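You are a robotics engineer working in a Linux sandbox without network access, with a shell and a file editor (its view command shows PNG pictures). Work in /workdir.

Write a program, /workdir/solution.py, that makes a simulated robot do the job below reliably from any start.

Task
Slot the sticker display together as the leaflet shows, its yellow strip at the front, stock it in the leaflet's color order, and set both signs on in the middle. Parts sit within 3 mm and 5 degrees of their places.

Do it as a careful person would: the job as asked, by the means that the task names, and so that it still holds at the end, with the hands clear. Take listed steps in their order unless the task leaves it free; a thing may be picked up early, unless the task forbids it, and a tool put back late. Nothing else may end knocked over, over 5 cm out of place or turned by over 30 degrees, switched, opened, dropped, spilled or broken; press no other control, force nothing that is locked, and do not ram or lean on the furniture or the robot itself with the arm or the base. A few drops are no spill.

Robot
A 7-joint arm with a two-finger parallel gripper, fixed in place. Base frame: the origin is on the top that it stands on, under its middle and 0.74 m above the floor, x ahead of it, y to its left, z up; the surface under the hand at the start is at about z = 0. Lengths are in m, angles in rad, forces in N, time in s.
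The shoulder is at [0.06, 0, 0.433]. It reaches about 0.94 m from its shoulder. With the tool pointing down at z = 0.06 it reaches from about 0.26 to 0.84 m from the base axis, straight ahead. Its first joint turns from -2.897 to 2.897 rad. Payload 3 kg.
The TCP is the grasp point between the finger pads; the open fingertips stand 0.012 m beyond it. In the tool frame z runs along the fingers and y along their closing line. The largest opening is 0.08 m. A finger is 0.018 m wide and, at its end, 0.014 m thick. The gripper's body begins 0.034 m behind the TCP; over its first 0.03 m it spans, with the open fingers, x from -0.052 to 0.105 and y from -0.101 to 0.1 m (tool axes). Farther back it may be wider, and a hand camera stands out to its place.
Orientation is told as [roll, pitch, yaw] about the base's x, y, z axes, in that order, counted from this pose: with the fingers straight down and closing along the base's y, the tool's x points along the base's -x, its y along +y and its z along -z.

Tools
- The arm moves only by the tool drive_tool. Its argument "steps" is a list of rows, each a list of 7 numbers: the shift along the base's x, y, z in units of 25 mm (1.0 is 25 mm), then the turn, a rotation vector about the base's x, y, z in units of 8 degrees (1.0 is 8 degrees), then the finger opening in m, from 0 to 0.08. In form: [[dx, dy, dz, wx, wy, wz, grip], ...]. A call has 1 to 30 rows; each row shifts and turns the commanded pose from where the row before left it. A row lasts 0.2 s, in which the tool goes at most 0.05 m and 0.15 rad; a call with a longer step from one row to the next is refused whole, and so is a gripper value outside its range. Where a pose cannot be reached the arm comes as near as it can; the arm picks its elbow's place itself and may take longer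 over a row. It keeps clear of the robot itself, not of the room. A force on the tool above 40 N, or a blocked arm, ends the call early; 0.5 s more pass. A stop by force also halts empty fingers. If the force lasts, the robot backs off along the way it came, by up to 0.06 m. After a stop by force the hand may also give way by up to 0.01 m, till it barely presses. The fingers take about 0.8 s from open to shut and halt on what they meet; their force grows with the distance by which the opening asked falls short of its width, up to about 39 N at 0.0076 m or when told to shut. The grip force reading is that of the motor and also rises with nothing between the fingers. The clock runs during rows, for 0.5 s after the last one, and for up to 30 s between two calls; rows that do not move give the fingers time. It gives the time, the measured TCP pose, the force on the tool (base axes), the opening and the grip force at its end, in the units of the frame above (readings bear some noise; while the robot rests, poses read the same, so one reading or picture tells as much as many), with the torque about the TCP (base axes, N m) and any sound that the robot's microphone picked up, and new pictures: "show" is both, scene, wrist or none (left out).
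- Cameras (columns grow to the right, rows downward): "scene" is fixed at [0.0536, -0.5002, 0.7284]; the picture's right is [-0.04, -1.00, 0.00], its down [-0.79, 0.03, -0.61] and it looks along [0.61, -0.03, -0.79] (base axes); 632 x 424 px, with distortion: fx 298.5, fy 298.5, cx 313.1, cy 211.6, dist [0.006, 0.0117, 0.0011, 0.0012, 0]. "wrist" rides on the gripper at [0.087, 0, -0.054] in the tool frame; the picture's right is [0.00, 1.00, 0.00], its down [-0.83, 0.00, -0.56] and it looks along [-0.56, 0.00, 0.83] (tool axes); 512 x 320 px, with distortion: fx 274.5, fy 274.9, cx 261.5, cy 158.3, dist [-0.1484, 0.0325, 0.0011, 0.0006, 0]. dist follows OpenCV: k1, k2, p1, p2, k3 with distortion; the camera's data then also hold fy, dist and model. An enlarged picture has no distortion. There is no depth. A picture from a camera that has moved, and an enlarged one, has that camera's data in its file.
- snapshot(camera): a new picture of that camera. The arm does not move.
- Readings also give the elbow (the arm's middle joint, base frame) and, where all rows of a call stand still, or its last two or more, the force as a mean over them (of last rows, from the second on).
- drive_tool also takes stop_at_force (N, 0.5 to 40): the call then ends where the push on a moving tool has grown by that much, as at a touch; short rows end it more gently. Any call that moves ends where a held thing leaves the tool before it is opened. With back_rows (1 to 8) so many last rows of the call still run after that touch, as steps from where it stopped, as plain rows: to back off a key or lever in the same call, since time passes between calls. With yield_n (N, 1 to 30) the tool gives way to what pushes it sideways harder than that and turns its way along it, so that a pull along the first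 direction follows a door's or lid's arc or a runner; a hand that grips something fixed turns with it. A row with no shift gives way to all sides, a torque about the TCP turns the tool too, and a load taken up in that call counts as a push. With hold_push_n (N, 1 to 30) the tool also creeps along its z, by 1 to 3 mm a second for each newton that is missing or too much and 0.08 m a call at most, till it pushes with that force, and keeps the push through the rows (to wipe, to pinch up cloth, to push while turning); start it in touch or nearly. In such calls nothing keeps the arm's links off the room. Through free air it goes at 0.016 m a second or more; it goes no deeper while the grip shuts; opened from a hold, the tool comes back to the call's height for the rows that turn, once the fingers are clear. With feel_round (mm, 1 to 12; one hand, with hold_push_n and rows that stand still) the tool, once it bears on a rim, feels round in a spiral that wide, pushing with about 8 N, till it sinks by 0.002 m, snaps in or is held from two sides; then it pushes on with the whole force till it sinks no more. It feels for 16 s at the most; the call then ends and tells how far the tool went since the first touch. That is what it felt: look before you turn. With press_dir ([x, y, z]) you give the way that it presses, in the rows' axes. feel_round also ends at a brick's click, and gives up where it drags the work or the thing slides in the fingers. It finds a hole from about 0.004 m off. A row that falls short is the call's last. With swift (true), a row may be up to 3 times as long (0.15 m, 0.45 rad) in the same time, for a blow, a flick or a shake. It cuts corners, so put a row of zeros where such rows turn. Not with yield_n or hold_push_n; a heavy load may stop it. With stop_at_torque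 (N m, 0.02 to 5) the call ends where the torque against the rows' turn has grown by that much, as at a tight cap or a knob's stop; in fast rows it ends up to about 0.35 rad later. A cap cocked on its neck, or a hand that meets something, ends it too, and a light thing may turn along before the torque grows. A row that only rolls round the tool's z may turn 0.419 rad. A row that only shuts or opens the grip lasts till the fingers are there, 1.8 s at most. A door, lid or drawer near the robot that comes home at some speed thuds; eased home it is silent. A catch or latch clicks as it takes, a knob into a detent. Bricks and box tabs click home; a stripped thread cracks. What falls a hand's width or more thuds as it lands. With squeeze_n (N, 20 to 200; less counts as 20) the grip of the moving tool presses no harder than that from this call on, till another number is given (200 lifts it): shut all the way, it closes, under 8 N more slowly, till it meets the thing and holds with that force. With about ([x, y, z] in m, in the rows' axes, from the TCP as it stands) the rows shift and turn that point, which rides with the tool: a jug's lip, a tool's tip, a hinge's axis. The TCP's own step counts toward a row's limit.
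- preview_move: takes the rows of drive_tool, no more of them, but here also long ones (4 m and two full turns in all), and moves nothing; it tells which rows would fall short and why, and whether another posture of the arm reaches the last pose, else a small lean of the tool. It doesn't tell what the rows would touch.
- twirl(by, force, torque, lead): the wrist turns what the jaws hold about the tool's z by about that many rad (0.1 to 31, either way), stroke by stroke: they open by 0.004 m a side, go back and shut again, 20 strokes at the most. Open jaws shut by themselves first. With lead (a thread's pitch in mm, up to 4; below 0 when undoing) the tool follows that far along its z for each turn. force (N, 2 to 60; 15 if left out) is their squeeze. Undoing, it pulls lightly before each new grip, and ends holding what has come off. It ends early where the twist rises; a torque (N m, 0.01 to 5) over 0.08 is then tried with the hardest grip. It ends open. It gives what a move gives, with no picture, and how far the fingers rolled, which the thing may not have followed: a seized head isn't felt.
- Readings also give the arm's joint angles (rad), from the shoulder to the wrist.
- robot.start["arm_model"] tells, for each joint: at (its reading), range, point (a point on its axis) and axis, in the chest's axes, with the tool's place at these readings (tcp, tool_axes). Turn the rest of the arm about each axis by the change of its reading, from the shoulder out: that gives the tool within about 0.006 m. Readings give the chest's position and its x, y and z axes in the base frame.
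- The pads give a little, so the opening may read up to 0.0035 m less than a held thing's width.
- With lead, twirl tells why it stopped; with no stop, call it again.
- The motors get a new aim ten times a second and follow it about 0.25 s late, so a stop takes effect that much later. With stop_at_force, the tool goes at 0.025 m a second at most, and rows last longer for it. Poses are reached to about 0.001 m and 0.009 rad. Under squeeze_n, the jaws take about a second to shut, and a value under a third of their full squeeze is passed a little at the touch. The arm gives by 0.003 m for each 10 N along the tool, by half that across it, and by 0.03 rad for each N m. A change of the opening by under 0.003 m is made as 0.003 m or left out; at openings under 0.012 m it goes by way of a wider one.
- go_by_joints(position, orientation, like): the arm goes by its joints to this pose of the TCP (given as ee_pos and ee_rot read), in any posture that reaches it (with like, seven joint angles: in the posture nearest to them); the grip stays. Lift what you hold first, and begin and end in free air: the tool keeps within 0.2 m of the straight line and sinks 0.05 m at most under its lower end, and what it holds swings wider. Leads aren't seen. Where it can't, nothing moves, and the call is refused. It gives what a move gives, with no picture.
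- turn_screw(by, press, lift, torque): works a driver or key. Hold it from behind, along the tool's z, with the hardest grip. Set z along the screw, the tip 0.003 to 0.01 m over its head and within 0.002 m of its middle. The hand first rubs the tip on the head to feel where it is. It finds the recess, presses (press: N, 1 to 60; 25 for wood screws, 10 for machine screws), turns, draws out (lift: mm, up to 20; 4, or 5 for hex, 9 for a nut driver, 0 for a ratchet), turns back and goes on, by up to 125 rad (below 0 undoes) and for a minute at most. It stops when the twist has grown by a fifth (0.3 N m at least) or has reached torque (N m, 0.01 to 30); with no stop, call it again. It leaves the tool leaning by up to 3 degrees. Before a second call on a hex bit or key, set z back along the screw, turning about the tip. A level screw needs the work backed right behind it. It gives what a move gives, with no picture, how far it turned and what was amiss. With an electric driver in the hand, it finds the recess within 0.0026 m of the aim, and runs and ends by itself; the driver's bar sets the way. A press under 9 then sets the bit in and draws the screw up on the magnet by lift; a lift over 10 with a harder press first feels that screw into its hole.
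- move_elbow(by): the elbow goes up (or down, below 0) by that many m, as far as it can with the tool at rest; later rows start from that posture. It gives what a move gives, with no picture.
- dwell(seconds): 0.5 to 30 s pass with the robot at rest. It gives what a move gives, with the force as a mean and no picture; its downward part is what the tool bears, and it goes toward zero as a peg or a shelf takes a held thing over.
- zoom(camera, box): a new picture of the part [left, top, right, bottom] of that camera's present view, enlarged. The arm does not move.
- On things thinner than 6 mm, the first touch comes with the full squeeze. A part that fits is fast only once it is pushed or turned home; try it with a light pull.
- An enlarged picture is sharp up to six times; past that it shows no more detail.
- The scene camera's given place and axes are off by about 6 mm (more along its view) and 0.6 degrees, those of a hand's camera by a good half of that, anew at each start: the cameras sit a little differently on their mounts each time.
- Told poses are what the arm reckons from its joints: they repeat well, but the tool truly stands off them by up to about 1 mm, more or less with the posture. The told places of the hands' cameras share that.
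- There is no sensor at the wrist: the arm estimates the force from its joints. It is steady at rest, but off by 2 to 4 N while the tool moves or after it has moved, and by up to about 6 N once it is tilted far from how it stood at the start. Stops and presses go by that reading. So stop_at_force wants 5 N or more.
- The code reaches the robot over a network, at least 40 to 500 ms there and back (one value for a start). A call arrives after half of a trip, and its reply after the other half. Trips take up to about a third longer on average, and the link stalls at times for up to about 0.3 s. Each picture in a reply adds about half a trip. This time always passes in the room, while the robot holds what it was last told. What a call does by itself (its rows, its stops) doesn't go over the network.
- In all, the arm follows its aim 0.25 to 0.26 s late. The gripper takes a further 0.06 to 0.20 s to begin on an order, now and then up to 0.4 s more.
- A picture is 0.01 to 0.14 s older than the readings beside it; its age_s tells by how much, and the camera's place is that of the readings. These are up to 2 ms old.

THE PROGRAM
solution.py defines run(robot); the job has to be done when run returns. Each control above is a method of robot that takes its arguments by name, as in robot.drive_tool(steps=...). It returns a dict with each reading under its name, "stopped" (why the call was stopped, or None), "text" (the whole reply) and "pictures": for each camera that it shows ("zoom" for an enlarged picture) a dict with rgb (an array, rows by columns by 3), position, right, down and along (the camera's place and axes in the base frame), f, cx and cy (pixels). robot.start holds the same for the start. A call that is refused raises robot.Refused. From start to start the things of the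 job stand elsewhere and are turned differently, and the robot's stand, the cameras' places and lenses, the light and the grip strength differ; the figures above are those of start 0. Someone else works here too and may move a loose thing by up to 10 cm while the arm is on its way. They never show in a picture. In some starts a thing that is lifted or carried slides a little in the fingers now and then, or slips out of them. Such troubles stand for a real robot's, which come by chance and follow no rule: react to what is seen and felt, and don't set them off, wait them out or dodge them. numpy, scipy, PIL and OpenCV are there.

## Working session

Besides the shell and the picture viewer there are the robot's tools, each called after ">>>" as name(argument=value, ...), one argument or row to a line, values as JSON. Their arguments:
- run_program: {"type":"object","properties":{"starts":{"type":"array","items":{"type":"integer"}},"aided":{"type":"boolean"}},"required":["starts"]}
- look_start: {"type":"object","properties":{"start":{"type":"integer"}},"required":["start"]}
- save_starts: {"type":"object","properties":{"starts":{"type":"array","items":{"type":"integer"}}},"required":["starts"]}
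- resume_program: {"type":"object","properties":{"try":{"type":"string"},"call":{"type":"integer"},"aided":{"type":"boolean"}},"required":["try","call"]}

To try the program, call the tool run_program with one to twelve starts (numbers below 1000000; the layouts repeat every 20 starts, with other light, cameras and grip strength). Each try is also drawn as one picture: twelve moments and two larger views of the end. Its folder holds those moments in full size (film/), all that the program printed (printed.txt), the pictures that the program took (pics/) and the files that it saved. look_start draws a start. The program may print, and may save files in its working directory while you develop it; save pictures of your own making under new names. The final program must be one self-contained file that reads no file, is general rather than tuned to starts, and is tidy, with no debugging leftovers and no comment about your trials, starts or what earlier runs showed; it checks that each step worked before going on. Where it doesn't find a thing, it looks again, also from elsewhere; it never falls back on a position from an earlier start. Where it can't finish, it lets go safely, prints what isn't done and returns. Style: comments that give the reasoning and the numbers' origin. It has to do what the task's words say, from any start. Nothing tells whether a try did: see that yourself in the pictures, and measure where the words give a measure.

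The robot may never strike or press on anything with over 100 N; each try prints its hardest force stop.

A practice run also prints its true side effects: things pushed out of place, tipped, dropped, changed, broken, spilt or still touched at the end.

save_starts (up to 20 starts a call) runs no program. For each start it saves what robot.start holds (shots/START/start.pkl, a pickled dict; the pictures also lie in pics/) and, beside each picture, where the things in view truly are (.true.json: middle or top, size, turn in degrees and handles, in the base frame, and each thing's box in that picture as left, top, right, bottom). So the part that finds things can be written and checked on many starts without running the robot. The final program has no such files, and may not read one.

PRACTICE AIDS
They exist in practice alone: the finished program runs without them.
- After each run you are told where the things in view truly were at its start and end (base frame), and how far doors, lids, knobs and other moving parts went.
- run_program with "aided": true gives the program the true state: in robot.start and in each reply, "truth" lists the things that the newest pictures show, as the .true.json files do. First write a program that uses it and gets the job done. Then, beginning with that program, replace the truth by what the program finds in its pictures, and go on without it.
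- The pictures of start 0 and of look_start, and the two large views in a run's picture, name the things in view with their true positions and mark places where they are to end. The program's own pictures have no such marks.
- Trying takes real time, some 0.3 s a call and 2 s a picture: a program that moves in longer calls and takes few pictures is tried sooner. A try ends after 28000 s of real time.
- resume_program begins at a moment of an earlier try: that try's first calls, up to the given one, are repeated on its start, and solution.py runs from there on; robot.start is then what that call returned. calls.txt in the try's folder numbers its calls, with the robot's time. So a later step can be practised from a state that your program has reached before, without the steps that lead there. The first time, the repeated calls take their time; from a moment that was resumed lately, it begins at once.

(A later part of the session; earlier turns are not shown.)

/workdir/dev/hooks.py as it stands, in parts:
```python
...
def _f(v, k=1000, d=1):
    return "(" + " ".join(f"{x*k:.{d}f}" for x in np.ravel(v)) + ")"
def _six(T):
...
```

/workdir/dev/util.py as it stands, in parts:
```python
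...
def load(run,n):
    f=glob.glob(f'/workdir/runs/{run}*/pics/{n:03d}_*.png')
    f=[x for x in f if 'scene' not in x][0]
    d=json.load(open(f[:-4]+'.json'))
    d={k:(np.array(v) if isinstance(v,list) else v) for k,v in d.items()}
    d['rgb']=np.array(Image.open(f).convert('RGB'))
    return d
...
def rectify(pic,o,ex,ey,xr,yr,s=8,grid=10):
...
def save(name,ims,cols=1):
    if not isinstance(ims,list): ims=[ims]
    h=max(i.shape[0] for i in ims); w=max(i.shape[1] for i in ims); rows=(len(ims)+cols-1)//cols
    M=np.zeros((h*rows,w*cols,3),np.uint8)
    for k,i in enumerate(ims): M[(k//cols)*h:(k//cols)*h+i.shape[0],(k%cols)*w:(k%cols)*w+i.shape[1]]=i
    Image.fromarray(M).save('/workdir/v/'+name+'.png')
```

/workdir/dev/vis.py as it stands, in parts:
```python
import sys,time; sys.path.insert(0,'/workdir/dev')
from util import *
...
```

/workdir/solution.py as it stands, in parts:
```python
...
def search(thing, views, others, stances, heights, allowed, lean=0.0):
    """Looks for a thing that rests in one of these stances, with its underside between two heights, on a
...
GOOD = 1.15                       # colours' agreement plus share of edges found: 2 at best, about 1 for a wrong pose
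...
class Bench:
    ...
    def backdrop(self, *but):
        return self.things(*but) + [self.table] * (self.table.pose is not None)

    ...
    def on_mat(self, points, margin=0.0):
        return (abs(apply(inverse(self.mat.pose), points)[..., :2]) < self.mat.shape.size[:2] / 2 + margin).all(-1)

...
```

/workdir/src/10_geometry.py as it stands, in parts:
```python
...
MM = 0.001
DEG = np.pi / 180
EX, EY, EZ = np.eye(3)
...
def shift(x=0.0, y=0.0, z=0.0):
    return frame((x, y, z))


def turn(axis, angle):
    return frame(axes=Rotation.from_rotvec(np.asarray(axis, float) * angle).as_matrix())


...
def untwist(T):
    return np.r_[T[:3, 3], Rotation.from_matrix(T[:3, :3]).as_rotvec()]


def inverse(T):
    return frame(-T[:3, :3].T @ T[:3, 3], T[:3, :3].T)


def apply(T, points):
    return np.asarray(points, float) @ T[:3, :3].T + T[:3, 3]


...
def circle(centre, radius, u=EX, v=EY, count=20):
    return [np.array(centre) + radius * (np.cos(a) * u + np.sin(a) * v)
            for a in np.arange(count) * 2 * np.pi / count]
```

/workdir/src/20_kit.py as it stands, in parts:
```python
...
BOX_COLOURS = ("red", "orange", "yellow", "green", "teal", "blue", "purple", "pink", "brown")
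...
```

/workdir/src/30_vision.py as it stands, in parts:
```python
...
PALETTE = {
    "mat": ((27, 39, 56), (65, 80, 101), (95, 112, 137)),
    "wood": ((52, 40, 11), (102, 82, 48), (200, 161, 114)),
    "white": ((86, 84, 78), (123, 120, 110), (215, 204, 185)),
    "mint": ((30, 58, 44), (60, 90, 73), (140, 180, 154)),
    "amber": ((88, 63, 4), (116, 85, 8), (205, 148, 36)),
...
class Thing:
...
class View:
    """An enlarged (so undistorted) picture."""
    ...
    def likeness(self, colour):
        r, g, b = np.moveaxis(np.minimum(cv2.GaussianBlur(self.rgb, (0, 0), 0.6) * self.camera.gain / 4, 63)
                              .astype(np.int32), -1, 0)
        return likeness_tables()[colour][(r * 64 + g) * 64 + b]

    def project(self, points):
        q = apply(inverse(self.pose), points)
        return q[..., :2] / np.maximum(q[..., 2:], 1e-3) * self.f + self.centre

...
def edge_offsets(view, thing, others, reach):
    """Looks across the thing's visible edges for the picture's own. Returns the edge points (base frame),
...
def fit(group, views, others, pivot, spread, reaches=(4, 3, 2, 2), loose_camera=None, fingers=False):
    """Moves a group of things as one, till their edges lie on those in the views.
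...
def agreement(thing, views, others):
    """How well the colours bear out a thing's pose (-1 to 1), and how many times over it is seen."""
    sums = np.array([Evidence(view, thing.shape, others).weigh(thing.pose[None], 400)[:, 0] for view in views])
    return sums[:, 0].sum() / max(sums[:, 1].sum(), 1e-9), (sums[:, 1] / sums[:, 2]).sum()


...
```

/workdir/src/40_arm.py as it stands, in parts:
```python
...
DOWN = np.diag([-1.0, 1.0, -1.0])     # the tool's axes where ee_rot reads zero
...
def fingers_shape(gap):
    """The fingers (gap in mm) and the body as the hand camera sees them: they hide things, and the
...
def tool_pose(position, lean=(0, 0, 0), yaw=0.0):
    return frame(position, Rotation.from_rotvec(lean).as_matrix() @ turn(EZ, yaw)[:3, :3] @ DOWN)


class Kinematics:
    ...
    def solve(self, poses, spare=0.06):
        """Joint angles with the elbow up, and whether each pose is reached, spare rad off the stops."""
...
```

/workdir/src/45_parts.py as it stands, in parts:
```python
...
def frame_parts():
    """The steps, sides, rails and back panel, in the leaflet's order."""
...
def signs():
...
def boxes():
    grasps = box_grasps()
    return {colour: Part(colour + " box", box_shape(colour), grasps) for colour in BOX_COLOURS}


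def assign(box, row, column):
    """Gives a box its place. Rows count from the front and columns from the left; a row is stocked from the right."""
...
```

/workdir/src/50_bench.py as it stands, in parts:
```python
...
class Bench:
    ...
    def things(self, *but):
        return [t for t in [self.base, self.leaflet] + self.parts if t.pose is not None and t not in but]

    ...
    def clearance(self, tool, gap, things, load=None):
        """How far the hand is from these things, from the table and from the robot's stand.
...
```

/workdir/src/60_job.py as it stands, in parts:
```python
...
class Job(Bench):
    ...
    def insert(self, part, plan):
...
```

>>> run_program(
  starts=[0],
  aided=true,
)

```text
start 0: the program ran to its end; ended at 135 s after 48 calls; force stops 0; side effects: none; picture: runs/014_start0/film.png
truly, at the start (base frame, m): low step middle [0.301, -0.219, 0.021], turned -133.0 degrees; high step middle [0.262, -0.191, 0.033], turned 45.0 degrees; stepped side middle [0.38, -0.112, 0.06], turned 45.0 degrees; stepped side middle [0.426, -0.066, 0.06], turned 45.0 degrees; slotted rail middle [0.463, -0.393, 0.02], turned 45.0 degrees; slotted rail middle [0.424, -0.354, 0.02], turned 45.0 degrees; slotted rail middle [0.385, -0.315, 0.02], turned 45.0 degrees; back panel middle [0.346, -0.276, 0.032], turned 45.0 degrees; red sticker box middle [0.717, 0.03, 0.041], turned 77.0 degrees; orange sticker box middle [0.675, -0.158, 0.041], turned 10.0 degrees; yellow sticker box middle [0.878, 0.017, 0.041], turned -80.0 degrees; green sticker box middle [0.583, -0.278, 0.041], turned -61.0 degrees; teal sticker box middle [0.865, 0.087, 0.041], turned 26.0 degrees; blue sticker box middle [0.774, -0.063, 0.041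], turned -106.0 degrees; purple sticker box middle [0.803, -0.107, 0.041], turned 30.0 degrees; pink sticker box middle [0.643, 0.208, 0.041], turned 85.0 degrees
truly, at the end (base frame, m): low step middle [0.301, -0.219, 0.021], turned -133.0 degrees; high step middle [0.262, -0.191, 0.033], turned 45.0 degrees; stepped side middle [0.38, -0.112, 0.06], turned 45.0 degrees; stepped side middle [0.426, -0.066, 0.06], turned 45.0 degrees; slotted rail middle [0.463, -0.393, 0.02], turned 45.0 degrees; slotted rail middle [0.424, -0.354, 0.02], turned 45.0 degrees; slotted rail middle [0.385, -0.315, 0.02], turned 45.0 degrees; back panel middle [0.346, -0.276, 0.032], turned 45.0 degrees; red sticker box middle [0.717, 0.03, 0.041], turned 77.0 degrees; orange sticker box middle [0.675, -0.158, 0.041], turned 10.0 degrees; yellow sticker box middle [0.878, 0.017, 0.041], turned -80.0 degrees; green sticker box middle [0.583, -0.278, 0.041], turned -61.0 degrees; teal sticker box middle [0.865, 0.087, 0.041], turned 26.0 degrees; blue sticker box middle [0.774, -0.063, 0.041], turned -106.0 degrees; purple sticker box middle [0.803, -0.107, 0.041], turned 30.0 degrees; pink sticker box middle [0.643, 0.208, 0.041], turned 85.0 degrees
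there is no way to grip it
```

```bash
cd /workdir; cat runs/014_start0/log.txt; cat > dev/off.py <<'E'
# offline helpers: load solution + a saved view as a Job
import sys, os, pickle, glob, time
sys.path.insert(0,'/workdir/dev')
exec(''.join(open(f).read() for f in sorted(glob.glob('/workdir/src/*.py'))))
from util import save
class FakeRobot:
    def __init__(s,start): s.start=start
def load_view(run,n=None):
    d0=glob.glob(f'/workdir/runs/{run}*')[0]
    f=sorted(glob.glob(d0+'/view*.pkl'))[-1] if n is None else f'{d0}/view{n:03d}.pkl'
    d=pickle.load(open(f,'rb'))
    k=int(d0.split('start')[-1])%20
    job=Job(FakeRobot(pickle.load(open(f'/workdir/shots/{k}/start.pkl','rb'))))
    stock,(small,header),structure=boxes(),signs(),frame_parts()
    small.carrier,header.carrier=structure[4],structure[7]
    job.parts=structure+[small,header]+list(stock.values())
    for i,c in enumerate(BOX_COLOURS): assign(stock[c],i//3,i%3)
    job.by={t.name:t for t in job.parts+[job.base,job.leaflet,job.mat,job.table]}
    for name,pose in d['things'].items(): job.by[name].pose=pose
    for name in d['placed']: job.by[name].placed=True
    job.held=job.by[d['held']] if d['held'] else None; job.grasp=d['grasp']
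    job.camera.error,job.camera.gain=d['error'],d['gain']; job.ceiling=0.135
    H=d['hand']
    job.arm.reading=dict(job.arm.reading,ee_pos=H[:3,3],ee_rot=Rotation.from_matrix(H[:3,:3]@DOWN).as_euler('xyz'),finger_gap=d['gap'])
    T=d['told']
    view=View(dict(rgb=d['rgb'],position=T[:3,3],right=T[:3,0],down=T[:3,1],along=T[:3,2],f=d['f'],cx=d['centre'][0],cy=d['centre'][1]),job.camera,Thing('hand',fingers_shape(round(d['gap']/MM*2)/2),H))
    job.truth=d['truth']
    return job,view
def draw(view,things,scale=2):
    im=np.clip(view.rgb,0,255).astype(np.uint8); im=cv2.resize(im,None,fx=scale,fy=scale,interpolation=cv2.INTER_CUBIC)
    for t in things:
        P,sl,off=edge_offsets(view,t,[o for o in things if o is not t],2)
        for q,o in zip((view.project(P)+.5)*scale-.5,off): cv2.circle(im,tuple(int(x) for x in np.round(q)),0,(0,255,0) if abs(o)<0.8 else (255,0,255),-1)
    return np.ascontiguousarray(im[::-1,::-1])
def f3(v,k=1000,d=1): return "("+" ".join(f"{x*k:.{d}f}" for x in np.ravel(v))+")"
def six(T):
    s=untwist(T); return f3(s[:3])+f3(s[3:],1/DEG)
if __name__=='__main__':
    # off.py run scale cols n n n : overlays with the poses known at the next saved view
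    run,scale,cols=sys.argv[1],int(sys.argv[2]),int(sys.argv[3]); ims=[]
    for n in sys.argv[4:]:
        job,view=load_view(run,int(n)); ims.append(draw(view,job.things(),scale) if scale>1 else np.ascontiguousarray(view.rgb.astype(np.uint8)[::-1,::-1]))
        cv2.putText(ims[-1],n,(4,14),0,0.5,(255,0,255),1)
    save('a',ims,cols)
E
cat > /tmp/t.py <<'E'
exec(open('/workdir/dev/off.py').read().split("if __name__")[0])
job,view=load_view('014_start0')
for t in job.things(): print(t.name,f3(apply(inverse(job.base.pose),t.middle),d=0), end='; ')
p=job.by['low step']
for g in p.grasps:
    tool=p.pose@g.tool
    print(f3(g.tool[:3,3]),job.arm.chain.solve([tool,shift(z=.1)@tool])[1],[(t.name,round(job.clearance(tool,g.width+.008,[t])*1000,1)) for t in job.things(p) if job.clearance(tool,g.width+.008,[t])<.006], job.clearance(tool,.03,[]))
E
python /tmp/t.py
```

```text
[ 48  135s] LOW STEP real 474
[ 48  135s] TROUBLE in plan : there is no way to grip it
[ 48  135s] END real 474
base (-0 0 -9); leaflet (0 278 108); low step (-251 170 3); high step (-242 129 -6); left side (-110 139 37); right side (-45 137 33); front rail (-250 -10 -7); middle rail (-250 -65 -7); rear rail (-250 -120 -7); back panel (-250 45 5); small sign (123 124 -2); header sign (240 141 26); red box (229 -0 14); orange box (66 -104 14); yellow box (333 -124 14); green box (-84 -124 14); teal box (374 -65 13); blue box (203 -107 14); purple box (192 -159 14); pink box (302 177 14); brown box (349 101 13); (0.0 0.0 22.0) [ True False] [('base', np.float64(0.0)), ('leaflet', np.float64(0.0)), ('high step', np.float64(0.0)), ('left side', np.float64(0.0)), ('right side', np.float64(0.0)), ('front rail', np.float64(0.0)), ('middle rail', np.float64(0.0)), ('rear rail', np.float64(0.0)), ('back panel', np.float64(0.0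)), ('small sign', np.float64(0.0)), ('header sign', np.float64(0.0)), ('red box', np.float64(0.0)), ('orange box', np.float64(0.0)), ('yellow box', np.float64(0.0)), ('green box', np.float64(0.0)), ('teal box', np.float64(0.0)), ('blue box', np.float64(0.0)), ('purple box', np.float64(0.0)), ('pink box', np.float64(0.0)), ('brown box', np.float64(0.0))] 0.0
(0.0 0.0 22.0) [ True False] [('base', np.float64(0.0)), ('leaflet', np.float64(0.0)), ('high step', np.float64(0.0)), ('left side', np.float64(0.0)), ('right side', np.float64(0.0)), ('front rail', np.float64(0.0)), ('middle rail', np.float64(0.0)), ('rear rail', np.float64(0.0)), ('back panel', np.float64(0.0)), ('small sign', np.float64(0.0)), ('header sign', np.float64(0.0)), ('red box', np.float64(0.0)), ('orange box', np.float64(0.0)), ('yellow box', np.float64(0.0)), ('green box', np.float64(0.0)), ('teal box', np.float64(0.0)), ('blue box', np.float64(0.0)), ('purple box', np.float64(0.0)), ('pink box', np.float64(0.0)), ('brown box', np.float64(0.0))] 0.0
(-20.0 0.0 22.0) [ True False] [('base', np.float64(0.0)), ('leaflet', np.float64(0.0)), ('high step', np.float64(0.0)), ('left side', np.float64(0.0)), ('right side', np.float64(0.0)), ('front rail', np.float64(0.0)), ('middle rail', np.float64(0.0)), ('rear rail', np.float64(0.0)), ('back panel', np.float64(0.0)), ('small sign', np.float64(0.0)), ('header sign', np.float64(0.0)), ('red box', np.float64(0.0)), ('orange box', np.float64(0.0)), ('yellow box', np.float64(0.0)), ('green box', np.float64(0.0)), ('teal box', np.float64(0.0)), ('blue box', np.float64(0.0)), ('purple box', np.float64(0.0)), ('pink box', np.float64(0.0)), ('brown box', np.float64(0.0))] 0.0
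(-20.0 0.0 22.0) [ True False] [('base', np.float64(0.0)), ('leaflet', np.float64(0.0)), ('high step', np.float64(0.0)), ('left side', np.float64(0.0)), ('right side', np.float64(0.0)), ('front rail', np.float64(0.0)), ('middle rail', np.float64(0.0)), ('rear rail', np.float64(0.0)), ('back panel', np.float64(0.0)), ('small sign', np.float64(0.0)), ('header sign', np.float64(0.0)), ('red box', np.float64(0.0)), ('orange box', np.float64(0.0)), ('yellow box', np.float64(0.0)), ('green box', np.float64(0.0)), ('teal box', np.float64(0.0)), ('blue box', np.float64(0.0)), ('purple box', np.float64(0.0)), ('pink box', np.float64(0.0)), ('brown box', np.float64(0.0))] 0.0
(20.0 0.0 22.0) [ True False] [('base', np.float64(4.8)), ('leaflet', np.float64(0.0)), ('high step', np.float64(0.0)), ('left side', np.float64(4.8)), ('right side', np.float64(4.8)), ('front rail', np.float64(4.8)), ('middle rail', np.float64(4.8)), ('rear rail', np.float64(4.8)), ('back panel', np.float64(4.8)), ('small sign', np.float64(4.8)), ('header sign', np.float64(4.8)), ('red box', np.float64(4.8)), ('orange box', np.float64(4.8)), ('yellow box', np.float64(4.8)), ('green box', np.float64(4.8)), ('teal box', np.float64(4.8)), ('blue box', np.float64(4.8)), ('purple box', np.float64(4.8)), ('pink box', np.float64(4.8)), ('brown box', np.float64(4.8))] 0.004836285732189277
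(20.0 0.0 22.0) [ True False] [('base', np.float64(4.8)), ('leaflet', np.float64(0.0)), ('high step', np.float64(0.0)), ('left side', np.float64(4.8)), ('right side', np.float64(4.8)), ('front rail', np.float64(4.8)), ('middle rail', np.float64(4.8)), ('rear rail', np.float64(4.8)), ('back panel', np.float64(4.8)), ('small sign', np.float64(4.8)), ('header sign', np.float64(4.8)), ('red box', np.float64(4.8)), ('orange box', np.float64(4.8)), ('yellow box', np.float64(4.8)), ('green box', np.float64(4.8)), ('teal box', np.float64(4.8)), ('blue box', np.float64(4.8)), ('purple box', np.float64(4.8)), ('pink box', np.float64(4.8)), ('brown box', np.float64(4.8))] 0.004836285732189277
```

```bash
cd /workdir; cat > /tmp/t.py <<'E'
exec(open('/workdir/dev/off.py').read().split("if __name__")[0])
job,view=load_view('014_start0')
c=job.arm.chain
print(c.low.round(2),c.high.round(2),c.points.round(3))
for lean in (0,15,30):
  for z in (0.03,0.06,0.1,0.15,0.2,0.3):
    rs=np.arange(0.15,0.45,0.01)
    J,ok=c.solve([tool_pose((0.06+r,0,z),(0,lean*DEG,0)) for r in rs],0.02)
    print(lean,z,rs[ok].min().round(2),J[ok][0].round(2))
import json
for k in range(20):
    t=json.load(open(glob.glob(f'/workdir/shots/{k}/pics/*scene*.true.json')[0]))
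    t=t if isinstance(t,list) else t.get('things',t)
    if k==0: print(t[0])
    print(k,[(x['name'][:6],np.round(x.get('middle',x.get('top'))[:2],2).tolist(),round(float(np.hypot(x.get('middle',x.get('top'))[0]-.06,x.get('middle',x.get('top'))[1])),3)) for x in t if np.hypot(x.get('middle',x.get('top'))[0]-.06,x.get('middle',x.get('top'))[1])<0.35])
E
python /tmp/t.py; ls runs/014_start0/*.pkl | tr '\n' ' '; cat runs/014_start0/calls.txt | tr '\n' ';'
```

```text
[-2.86 -1.73 -2.86  0.1  -2.86 -0.58 -3.65] [2.86 1.73 2.86 3.04 2.86 3.12 2.08] [[ 0.06  -0.     0.433]
 [ 0.06  -0.     0.433]
 [-0.017 -0.009  0.739]
 [ 0.06  -0.032  0.758]
 [ 0.384 -0.101  0.548]
 [ 0.384 -0.101  0.548]
 [ 0.471 -0.117  0.441]]
0 0.03 0.24 [ 0.    0.74 -0.    2.93  0.   -0.53  0.  ]
0 0.06 0.24 [ 0.    0.6  -0.    3.    0.   -0.45  0.  ]
0 0.1 0.27 [ 0.    0.36 -0.    3.01  0.   -0.23  0.  ]
0 0.15 0.3 [ 0.    0.11 -0.    3.    0.    0.03  0.  ]
0 0.2 0.31 [ 0.   -0.12 -0.    3.    0.    0.26  0.  ]
0 0.3 0.3 [ 0.   -0.57 -0.    3.    0.    0.71  0.  ]
15 0.03 0.16 [ 0.    0.71  0.    3.01  0.   -0.31  0.  ]
15 0.06 0.2 [ 0.    0.5   0.    3.    0.   -0.09  0.  ]
15 0.1 0.23 [0.   0.28 0.   2.99 0.   0.13 0.  ]
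15 0.15 0.25 [0.   0.04 0.   2.99 0.   0.37 0.  ]
15 0.2 0.25 [ 0.   -0.21 -0.    3.02  0.    0.59  0.  ]
15 0.3 0.24 [ 0.   -0.64 -0.    2.99  0.    1.05  0.  ]
30 0.03 0.15 [ 0.    0.64  0.    2.92  0.    0.11 -0.  ]
30 0.06 0.15 [ 0.    0.49  0.    2.98  0.    0.2  -0.  ]
30 0.1 0.17 [ 0.    0.28  0.    3.    0.    0.39 -0.  ]
30 0.15 0.19 [0.   0.03 0.   3.   0.   0.63 0.  ]
30 0.2 0.2 [ 0.   -0.18  0.    2.99  0.    0.86  0.  ]
30 0.3 0.18 [ 0.   -0.64 -0.    3.    0.    1.31  0.  ]
{'name': 'low step', 'centre': [0.301, -0.219, 0.021], 'size': [0.142, 0.024, 0.024], 'yaw': -133.0, 'tilt': 0, 'foot_top_z': [0.009, 0.033], 'box': [167, 292, 215, 342]}
runs/014_start0/view003.pkl runs/014_start0/view005.pkl runs/014_start0/view007.pkl runs/014_start0/view009.pkl runs/014_start0/view011.pkl runs/014_start0/view013.pkl runs/014_start0/view015.pkl runs/014_start0/view017.pkl runs/014_start0/view019.pkl runs/014_start0/view021.pkl runs/014_start0/view023.pkl runs/014_start0/view026.pkl runs/014_start0/view028.pkl runs/014_start0/view030.pkl runs/014_start0/view032.pkl runs/014_start0/view035.pkl runs/014_start0/view037.pkl runs/014_start0/view039.pkl runs/014_start0/view041.pkl runs/014_start0/view043.pkl runs/014_start0/view046.pkl runs/014_start0/view048.pkl 1 0.2 s zoom;2 2.7 s drive_tool;3 2.8 s zoom;4 5.0 s drive_tool;5 5.1 s zoom;6 9.6 s drive_tool;7 9.7 s zoom;8 12.0 s drive_tool;9 12.1 s zoom;10 14.6 s drive_tool;11 14.7 s zoom;12 19.9 s drive_tool;13 20.1 s zoom;14 26.4 s drive_tool;15 26.6 s zoom;16 30.1 s drive_tool;17 30.3 s zoom;18 33.6 s drive_tool;19 33.7 s zoom;20 39.1 s drive_tool;21 39.2 s zoom;22 44.3 s drive_tool;23 44.5 s zoom;24 81.1 s drive_tool;25 86.2 s drive_tool;26 86.3 s zoom;27 87.2 s drive_tool;28 87.4 s zoom;29 90.4 s drive_tool;30 90.5 s zoom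;31 95.3 s drive_tool;32 95.4 s zoom;33 102.2 s drive_tool;34 107.0 s drive_tool;35 107.1 s zoom;36 115.2 s drive_tool;37 115.3 s zoom;38 117.7 s drive_tool;39 117.8 s zoom;40 120.4 s drive_tool;41 120.5 s zoom;42 123.8 s drive_tool;43 123.9 s zoom;44 130.7 s drive_tool;45 131.5 s drive_tool;46 131.7 s zoom;47 134.6 s drive_tool;48 134.7 s zoom;Traceback (most recent call last):
  File "/tmp/t.py", line 15, in <module>
    print(k,[(x['name'][:6],np.round(x.get('middle',x.get('top'))[:2],2).tolist(),round(float(np.hypot(x.get('middle',x.get('top'))[0]-.06,x.get('middle',x.get('top'))[1])),3)) for x in t if np.hypot(x.get('middle',x.get('top'))[0]-.06,x.get('middle',x.get('top'))[1])<0.35])
                                                                                                                                                                                                        ~~~~~~~~~~~~~~~~~~~~~~~~~~~~^^^
TypeError: 'NoneType' object is not subscriptable
```

```bash
cd /workdir; cat > /tmp/t.py <<'E'
import json,glob,numpy as np
for k in range(20):
    t=json.load(open(glob.glob(f'/workdir/shots/{k}/pics/*scene*.true.json')[0]))
    t=t if isinstance(t,list) else t.get('things',t)
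    R=lambda x: np.hypot(x['centre'][0]-.06,x['centre'][1])
    print(k,[(x['name'][:6],np.round(x['centre'][:2],2).tolist(),int(x['yaw']),round(float(R(x)),3)) for x in t if R(x)<0.35])
E
python /tmp/t.py; python dev/off.py 014_start0 1 3 3 5 7 9 11 13 15 17 19 21 23 26; ls -l --time-style=full-iso runs/014_start0/*.pkl | awk '{print $7}' | cut -c1-8 | tr '\n' ' '
```

```text
0 [('low st', [0.3, -0.22], -133, 0.326), ('high s', [0.26, -0.19], 45, 0.278), ('steppe', [0.38, -0.11], 45, 0.339)]
1 [('high s', [0.33, -0.12], 45, 0.297)]
2 [('low st', [0.25, -0.18], 0, 0.262), ('high s', [0.25, -0.12], 0, 0.225), ('back p', [0.25, -0.24], 0, 0.306)]
3 [('high s', [0.3, -0.16], 42, 0.293), ('steppe', [0.38, -0.11], 45, 0.339)]
4 [('low st', [0.3, -0.23], 45, 0.337), ('high s', [0.26, -0.19], 45, 0.278), ('steppe', [0.38, -0.11], 45, 0.339)]
5 [('low st', [0.36, -0.08], 43, 0.306), ('high s', [0.26, -0.05], 45, 0.208), ('steppe', [0.38, 0.03], 45, 0.321), ('back p', [0.35, -0.13], 45, 0.316)]
6 [('low st', [0.3, -0.23], 45, 0.337), ('high s', [0.26, -0.19], 45, 0.278), ('steppe', [0.38, -0.11], 45, 0.339)]
7 [('low st', [0.26, -0.15], 40, 0.247), ('high s', [0.26, -0.05], 45, 0.208), ('steppe', [0.38, 0.03], 45, 0.321), ('back p', [0.35, -0.13], 45, 0.316)]
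8 [('low st', [0.3, -0.23], 45, 0.337), ('high s', [0.26, -0.19], 45, 0.278), ('steppe', [0.38, -0.11], 45, 0.339)]
9 [('low st', [0.3, -0.23], 45, 0.337), ('high s', [0.26, -0.19], 45, 0.278), ('steppe', [0.38, -0.11], 45, 0.339)]
10 [('low st', [0.3, -0.23], 45, 0.337), ('high s', [0.26, -0.19], 45, 0.278), ('steppe', [0.38, -0.11], 45, 0.339)]
11 [('high s', [0.33, -0.19], 45, 0.332)]
12 [('high s', [0.26, -0.19], 45, 0.278), ('steppe', [0.38, -0.11], 45, 0.339)]
13 [('low st', [0.3, -0.23], 45, 0.337), ('high s', [0.26, -0.19], 45, 0.278), ('steppe', [0.38, -0.11], 45, 0.339)]
14 [('low st', [0.25, -0.13], 0, 0.23), ('high s', [0.25, -0.07], 0, 0.202), ('steppe', [0.39, -0.1], 0, 0.344), ('slotte', [0.25, -0.24], 0, 0.31), ('back p', [0.25, -0.19], 0, 0.269)]
15 [('low st', [0.27, 0.08], 45, 0.226), ('high s', [0.23, 0.13], 45, 0.209), ('slotte', [0.39, -0.04], 45, 0.331), ('slotte', [0.35, 0.0], 45, 0.29), ('back p', [0.31, 0.04], 45, 0.254)]
16 [('low st', [0.29, -0.23], -143, 0.327), ('high s', [0.26, -0.19], 45, 0.278), ('steppe', [0.38, -0.11], 45, 0.339)]
17 [('low st', [0.15, -0.28], 0, 0.294), ('high s', [0.15, -0.22], 0, 0.238), ('steppe', [0.29, -0.25], 0, 0.338)]
18 [('low st', [0.3, -0.23], 45, 0.337), ('high s', [0.26, -0.19], 45, 0.278), ('steppe', [0.38, -0.11], 45, 0.339)]
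19 [('low st', [0.3, -0.23], 45, 0.337), ('high s', [0.26, -0.19], 45, 0.278), ('steppe', [0.38, -0.11], 45, 0.339)]
11:36:19 11:36:27 11:36:42 11:36:52 11:37:02 11:37:21 11:37:44 11:37:58 11:38:13 11:38:32 11:38:51 11:41:36 11:41:40 11:41:49 11:42:04 11:42:38 11:43:04 11:43:11 11:43:19 11:43:30 11:43:50 11:44:00 
```

View /workdir/v/a.png

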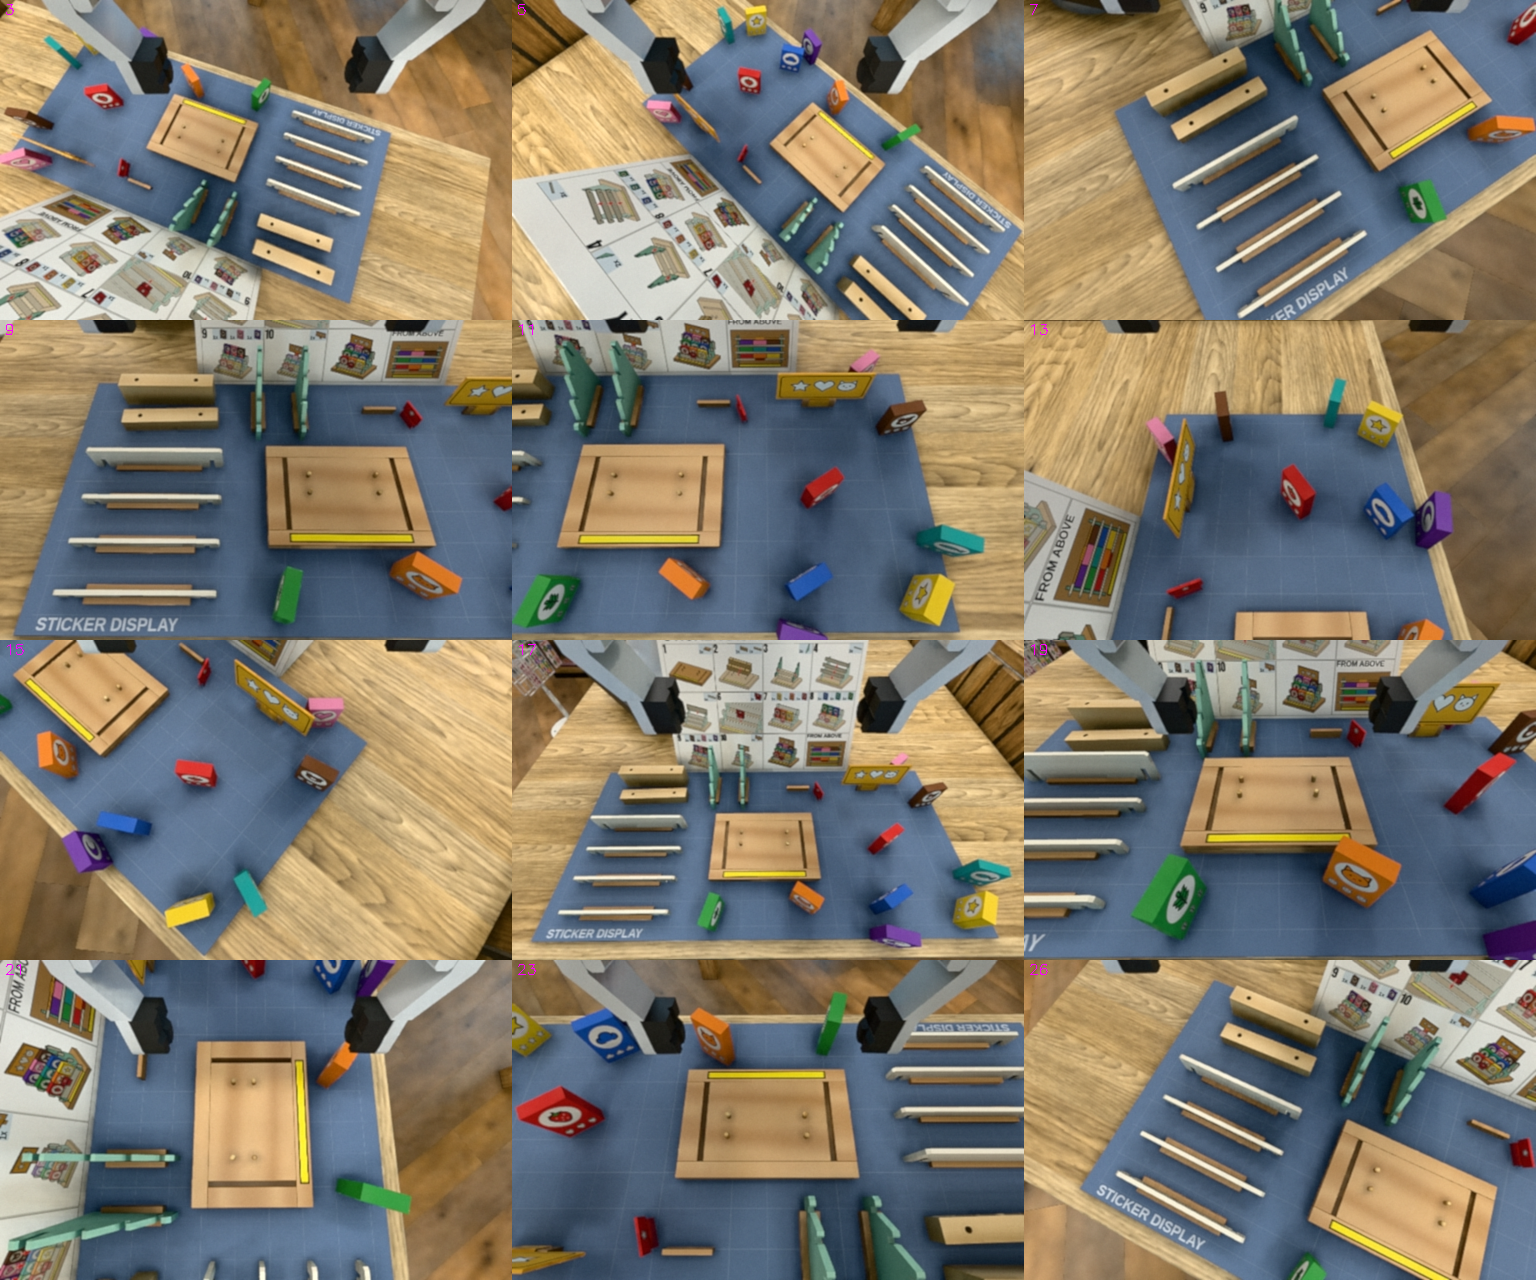

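```bash
cd /workdir; for d in runs/013_* runs/010_*; do echo $d $(ls -l --time-style=full-iso $d/pics/*.png $d/*.pkl $d/solution.py $d/printed.txt| awk '{print $7}' | cut -c1-8 | sort | sed -n '1p;3p;$p' | tr '\n' ' ') $(tail -1 $d/calls.txt); done; nproc; top -bn1 | head -12
cat > /tmp/t.py <<'E'
exec(open('/workdir/dev/off.py').read().split("if __name__")[0])
job,_=load_view('014_start0',23)
views=[]
for n in (3,7,9,11,13,15,17,19,21,23):
    v=load_view('014_start0',n)[1]; v.camera=job.camera; views.append(v)
job2,_=load_view('014_start0')
job.camera.error=job2.camera.error; job.base.pose=job2.base.pose
for part in sorted(job.parts, key=lambda part: -len(part.shape.specks) * part.shape.speck_area):
    t=time.time()
    found = search(part, views, job.backdrop(part), part.stances, (0.0, job.level + 0.005), lambda p: job.on_mat(p,0.15))
    if found and found[0]>GOOD: part.pose=found[1]
    print(part.name, found and round(found[0],2), found and f3(apply(inverse(job.base.pose),apply(found[1],part.shape.middle)),d=0), found and found[1][2,:3].round(1), round(time.time()-t,1))
E
python /tmp/t.py
```

```text
runs/013_start0 00:00:00 00:00:00 11:28:59 37 124.6 s zoom
runs/013_start15 00:00:00 00:00:00 11:27:20 24 87.6 s zoom
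runs/013_start2 00:00:00 00:00:00 11:27:04 24 91.4 s zoom
runs/013_start21 00:00:00 00:00:00 11:28:26 36 114.7 s zoom
runs/013_start27 00:00:00 00:00:00 11:27:40 24 94.1 s zoom
runs/013_start28 00:00:00 00:00:00 11:27:36 25 95.1 s zoom
runs/010_start15 00:00:00 00:00:00 10:40:17 50 82.4 s zoom
runs/010_start21 00:00:00 00:00:00 10:37:28 19 27.9 s zoom
runs/010_start27 00:00:00 00:00:00 10:38:26 19 35.2 s zoom
runs/010_start28 00:00:00 00:00:00 10:37:44 19 34.3 s zoom
runs/010_start30 00:00:00 00:00:00 10:38:17 19 30.9 s zoom
runs/010_start31 00:00:00 00:00:00 10:38:19 19 32.5 s zoom
runs/010_start33 00:00:00 00:00:00 10:37:30 19 28.0 s zoom
runs/010_start37 00:00:00 00:00:00 10:37:27 19 27.2 s zoom
2
top - 11:45:16 up  2:05,  0 users,  load average: 0.08, 0.15, 0.36
Tasks: 80 total, 1 running, 79 sleep, 0 d-sleep, 0 stopped, 0 zombie
%Cpu(s):  0.0 us,  0.0 sy,  0.0 ni,100.0 id,  0.0 wa,  0.0 hi,  0.0 si,  0.0 st 
MiB Mem :   3984.7 total,   3576.5 free,    345.2 used,    282.5 buff/cache     
MiB Swap:      0.0 total,      0.0 free,      0.0 used.   3639.5 avail Mem 

  PID USER      PR  NI    VIRT    RES    SHR S  %CPU  %MEM     TIME+ COMMAND
    1 root      10 -10   65056  12996   9900 S   0.0   0.3   0:18.67 process_a+
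    2 root      20   0       0      0      0 S   0.0   0.0   0:00.00 kthreadd
    3 root      20   0       0      0      0 S   0.0   0.0   0:00.00 pool_work+
    4 root       0 -20       0      0      0 I   0.0   0.0   0:00.00 kworker/R+
    5 root       0 -20       0      0      0 I   0.0   0.0   0:00.00 kworker/R+
high step 1.15 (-242 129 -6) [-0.  1. -0.] 3.0
header sign 1.37 (240 141 26) [0. 0. 1.] 3.1
back panel 1.52 (-250 45 5) [0. 0. 1.] 2.8
left side 1.33 (-45 137 33) [-0.  0.  1.] 2.5
right side 1.16 (-110 139 38) [-0.  0.  1.] 2.6
low step 1.06 (-251 167 -12) [-0.  1. -0.] 1.9
front rail 1.43 (-250 -65 -7) [ 0. -0.  1.] 2.4
middle rail 1.35 (-250 -10 -6) [ 0. -0.  1.] 2.5
rear rail 1.4 (-250 -120 -7) [-0.  0.  1.] 2.5
red box 1.37 (229 -0 13) [-0.  0.  1.] 2.4
orange box 1.38 (66 -104 14) [ 0. -0.  1.] 3.0
yellow box 1.65 (333 -124 14) [ 0. -0.  1.] 0.5
green box 1.48 (-84 -124 14) [ 0. -0.  1.] 2.6
teal box 1.47 (374 -65 13) [0. 0. 1.] 1.7
blue box 1.6 (203 -107 14) [ 0. -0.  1.] 0.7
purple box 1.53 (192 -159 14) [-0. -0.  1.] 2.3
pink box 1.49 (302 178 14) [-0. -0.  1.] 2.1
brown box 1.35 (349 101 13) [-0.  0.  1.] 2.6
small sign 1.1 (124 124 -3) [-0.  0.  1.] 3.5
```

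```bash
cd /workdir; cat > /tmp/t.py <<'E'
exec(open('/workdir/dev/off.py').read().split("if __name__")[0])
job,_=load_view('014_start0',23)
views=[]
for n in (3,7,9,11,13,15,17,19,21,23):
    v=load_view('014_start0',n)[1]; v.camera=job.camera; views.append(v)
job2,_=load_view('014_start0')
job.camera.error=job2.camera.error; job.base.pose=job2.base.pose
print(job.camera.gain, job.camera.error*1000)
for t in job2.parts:
    if 'step' not in t.name: job.by[t.name].pose=t.pose
lo,hi=job.by['low step'],job.by['high step']
lo.pose=shift(.301,-.219,.009)@turn(EZ,-133*DEG); hi.pose=shift(.262,-.191,.009)@turn(EZ,45*DEG)
for p in (lo,hi):
    b=p.pose
    share,_=fit([p],views,job.backdrop(p),p.pose,[0.003]*3+[.004,.004,.05])
    print(p.name,six(inverse(b)@p.pose),share,agreement(p,views,job.backdrop(p)),agreement(p,views,job.backdrop(lo,hi)),[round(agreement(p,[v],job.backdrop(p))[0],2) for v in views])
def classes(view):
    L=np.array([view.likeness(c) for c in PALETTE]); col=np.array([PALETTE[c][2] for c in PALETTE],np.uint8)
    im=col[L.argmax(0)]; im[L.max(0)<.5]=0; return im[::-1,::-1]
save('a',[draw(views[1],job.things(),2)[:400,:800],draw(views[2],job.things(),2)[:400,:800],cv2.resize(classes(views[1]),None,fx=2,fy=2)[:400,:800],cv2.resize(classes(views[2]),None,fx=2,fy=2)[:400,:800]],2)
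E
python /tmp/t.py
```

```text
[0.99069148 0.98706257 1.02224595] [ 4.94237226  0.08278031 -1.81627794 -3.78733971  0.74128689  4.31503722]
low step (-0.2 0.7 -0.2)(-0.3 -0.1 -0.3) 0.9661061481870731 (np.float64(0.747294945414111), np.float64(5.900025564380083)) (np.float64(0.7578630518433794), np.float64(5.900025564380083)) [np.float64(0.77), np.float64(0.83), np.float64(0.8), np.float64(0.78), np.float64(0.0), np.float64(0.0), np.float64(0.68), np.float64(0.59), np.float64(0.52), np.float64(0.84)]
high step (-0.1 0.2 -0.5)(0.3 0.1 -0.2) 0.8966165413533834 (np.float64(0.5330857776183434), np.float64(4.979882108398091)) (np.float64(0.5232265534720869), np.float64(5.25741818945578)) [np.float64(0.85), np.float64(0.64), np.float64(0.5), np.float64(0.58), np.float64(0.0), np.float64(0.0), np.float64(0.39), np.float64(0.17), np.float64(0.68), np.float64(0.88)]
```

View /workdir/v/a.png

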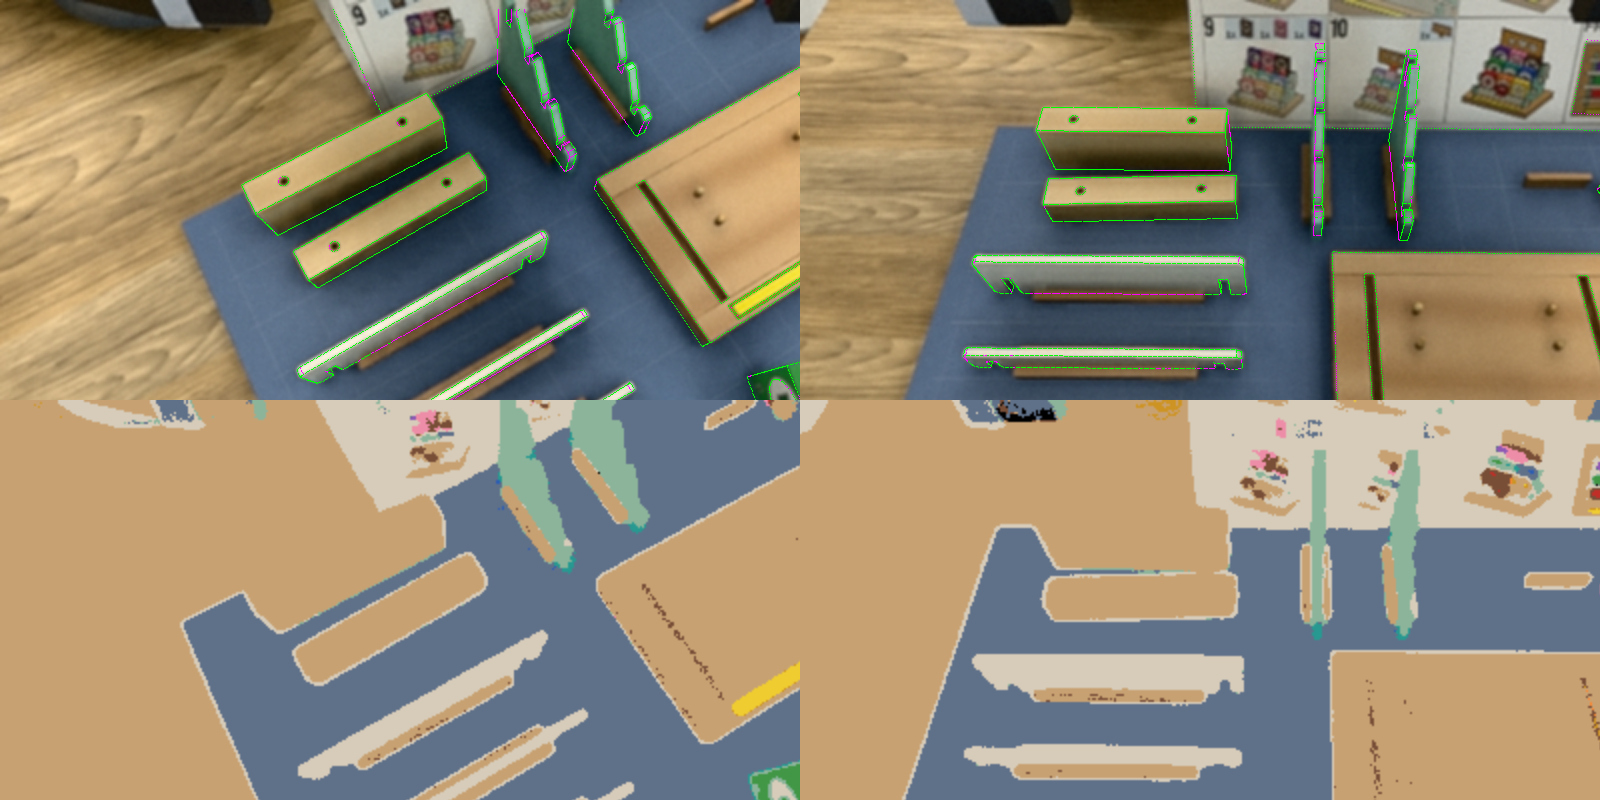

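```bash
cd /workdir; python - <<'E'
import glob,sys
sys.path.insert(0,'dev')
from util import *
ims=[]
for k in (17,15,14,5,2,7):
    f=glob.glob(f'shots/{k}/pics/*scene*.png')[0]
    d=json.load(open(f[:-4]+'.json')); d={a:(np.array(v) if isinstance(v,list) else v) for a,v in d.items()}
    im=np.array(Image.open(f).convert('RGB'))
    cv2.putText(im,f'{k} '+str(d['position'].round(2)),(4,14),0,0.5,(255,0,255),1)
    ims.append(im)
save('a',ims,3)
E
```

```text
(no output)
```

View /workdir/v/a.png

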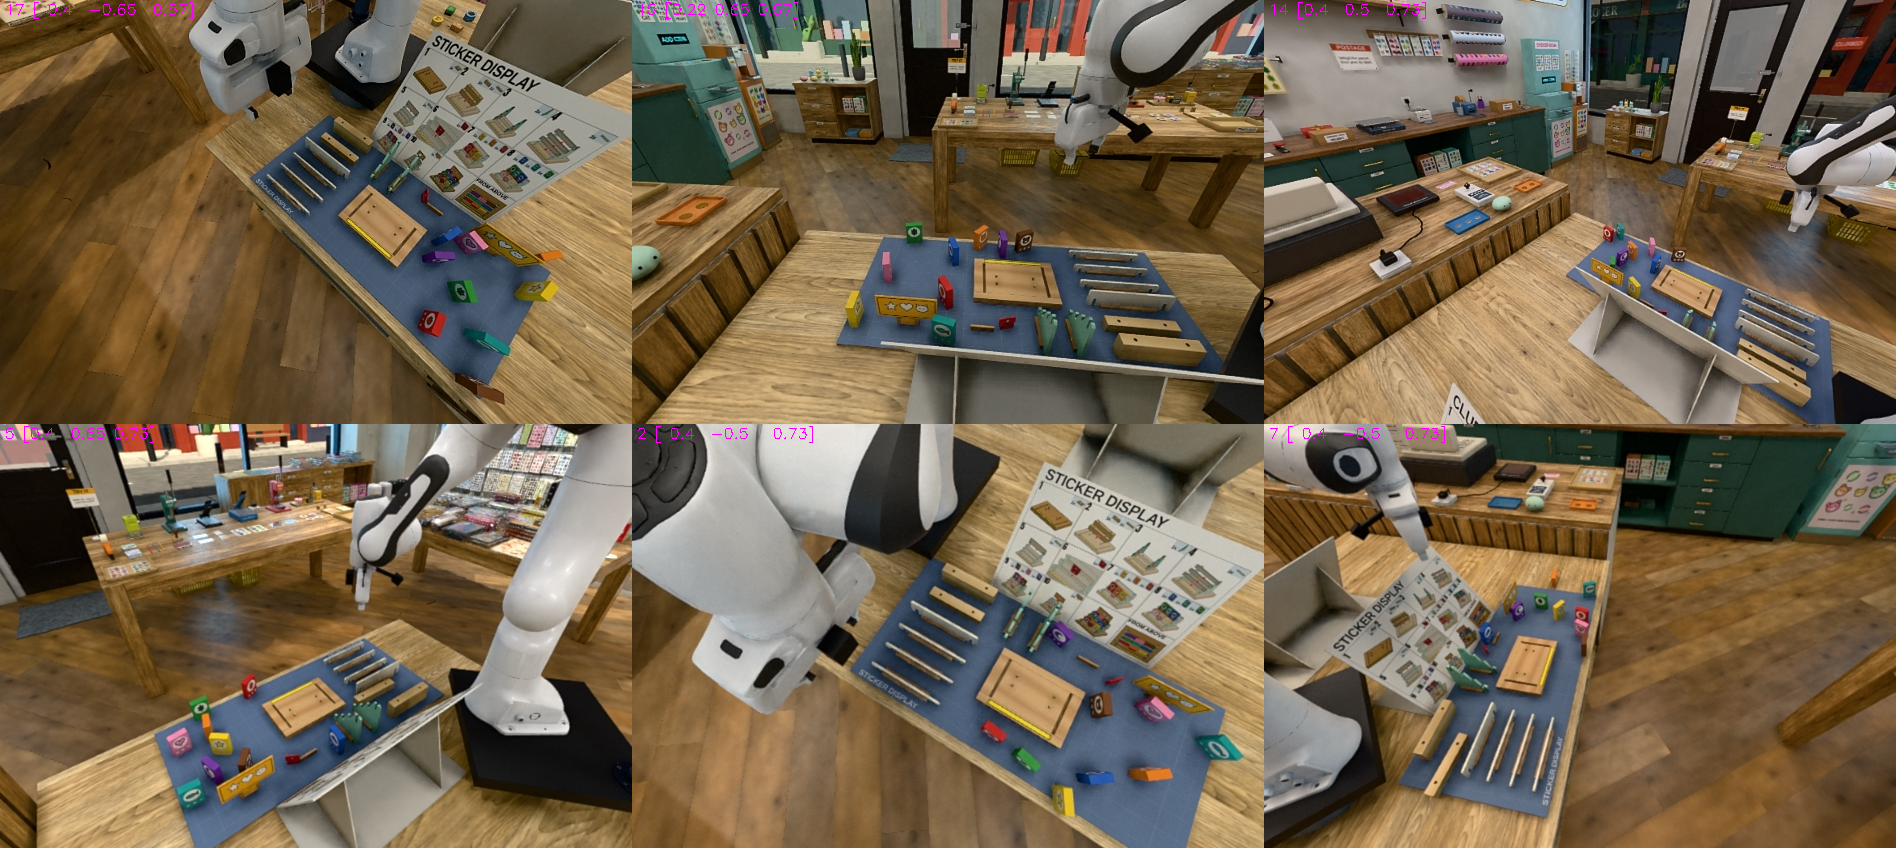

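```bash
cd /workdir; python - <<'E'
import glob,sys
sys.path.insert(0,'dev')
from util import *
ims=[]
for k in (17,15,14,5,2,7):
    f=glob.glob(f'shots/{k}/pics/*scene*.png')[0]
    d=json.load(open(f[:-4]+'.json')); d={a:(np.array(v) if isinstance(v,list) else v) for a,v in d.items()}
    d['rgb']=np.clip(np.array(Image.open(f).convert('RGB')).astype(float)**.6*9.2,0,255).astype(np.uint8)
    if 'f' not in d: d['f']=d['fx']
    ims.append(rectify(d,(0,0,0.1),(1,0,0),(0,1,0),(-250,300),(-300,300),s=1,grid=50))
save('a',ims,3)
E
```

```text
(no output)
```

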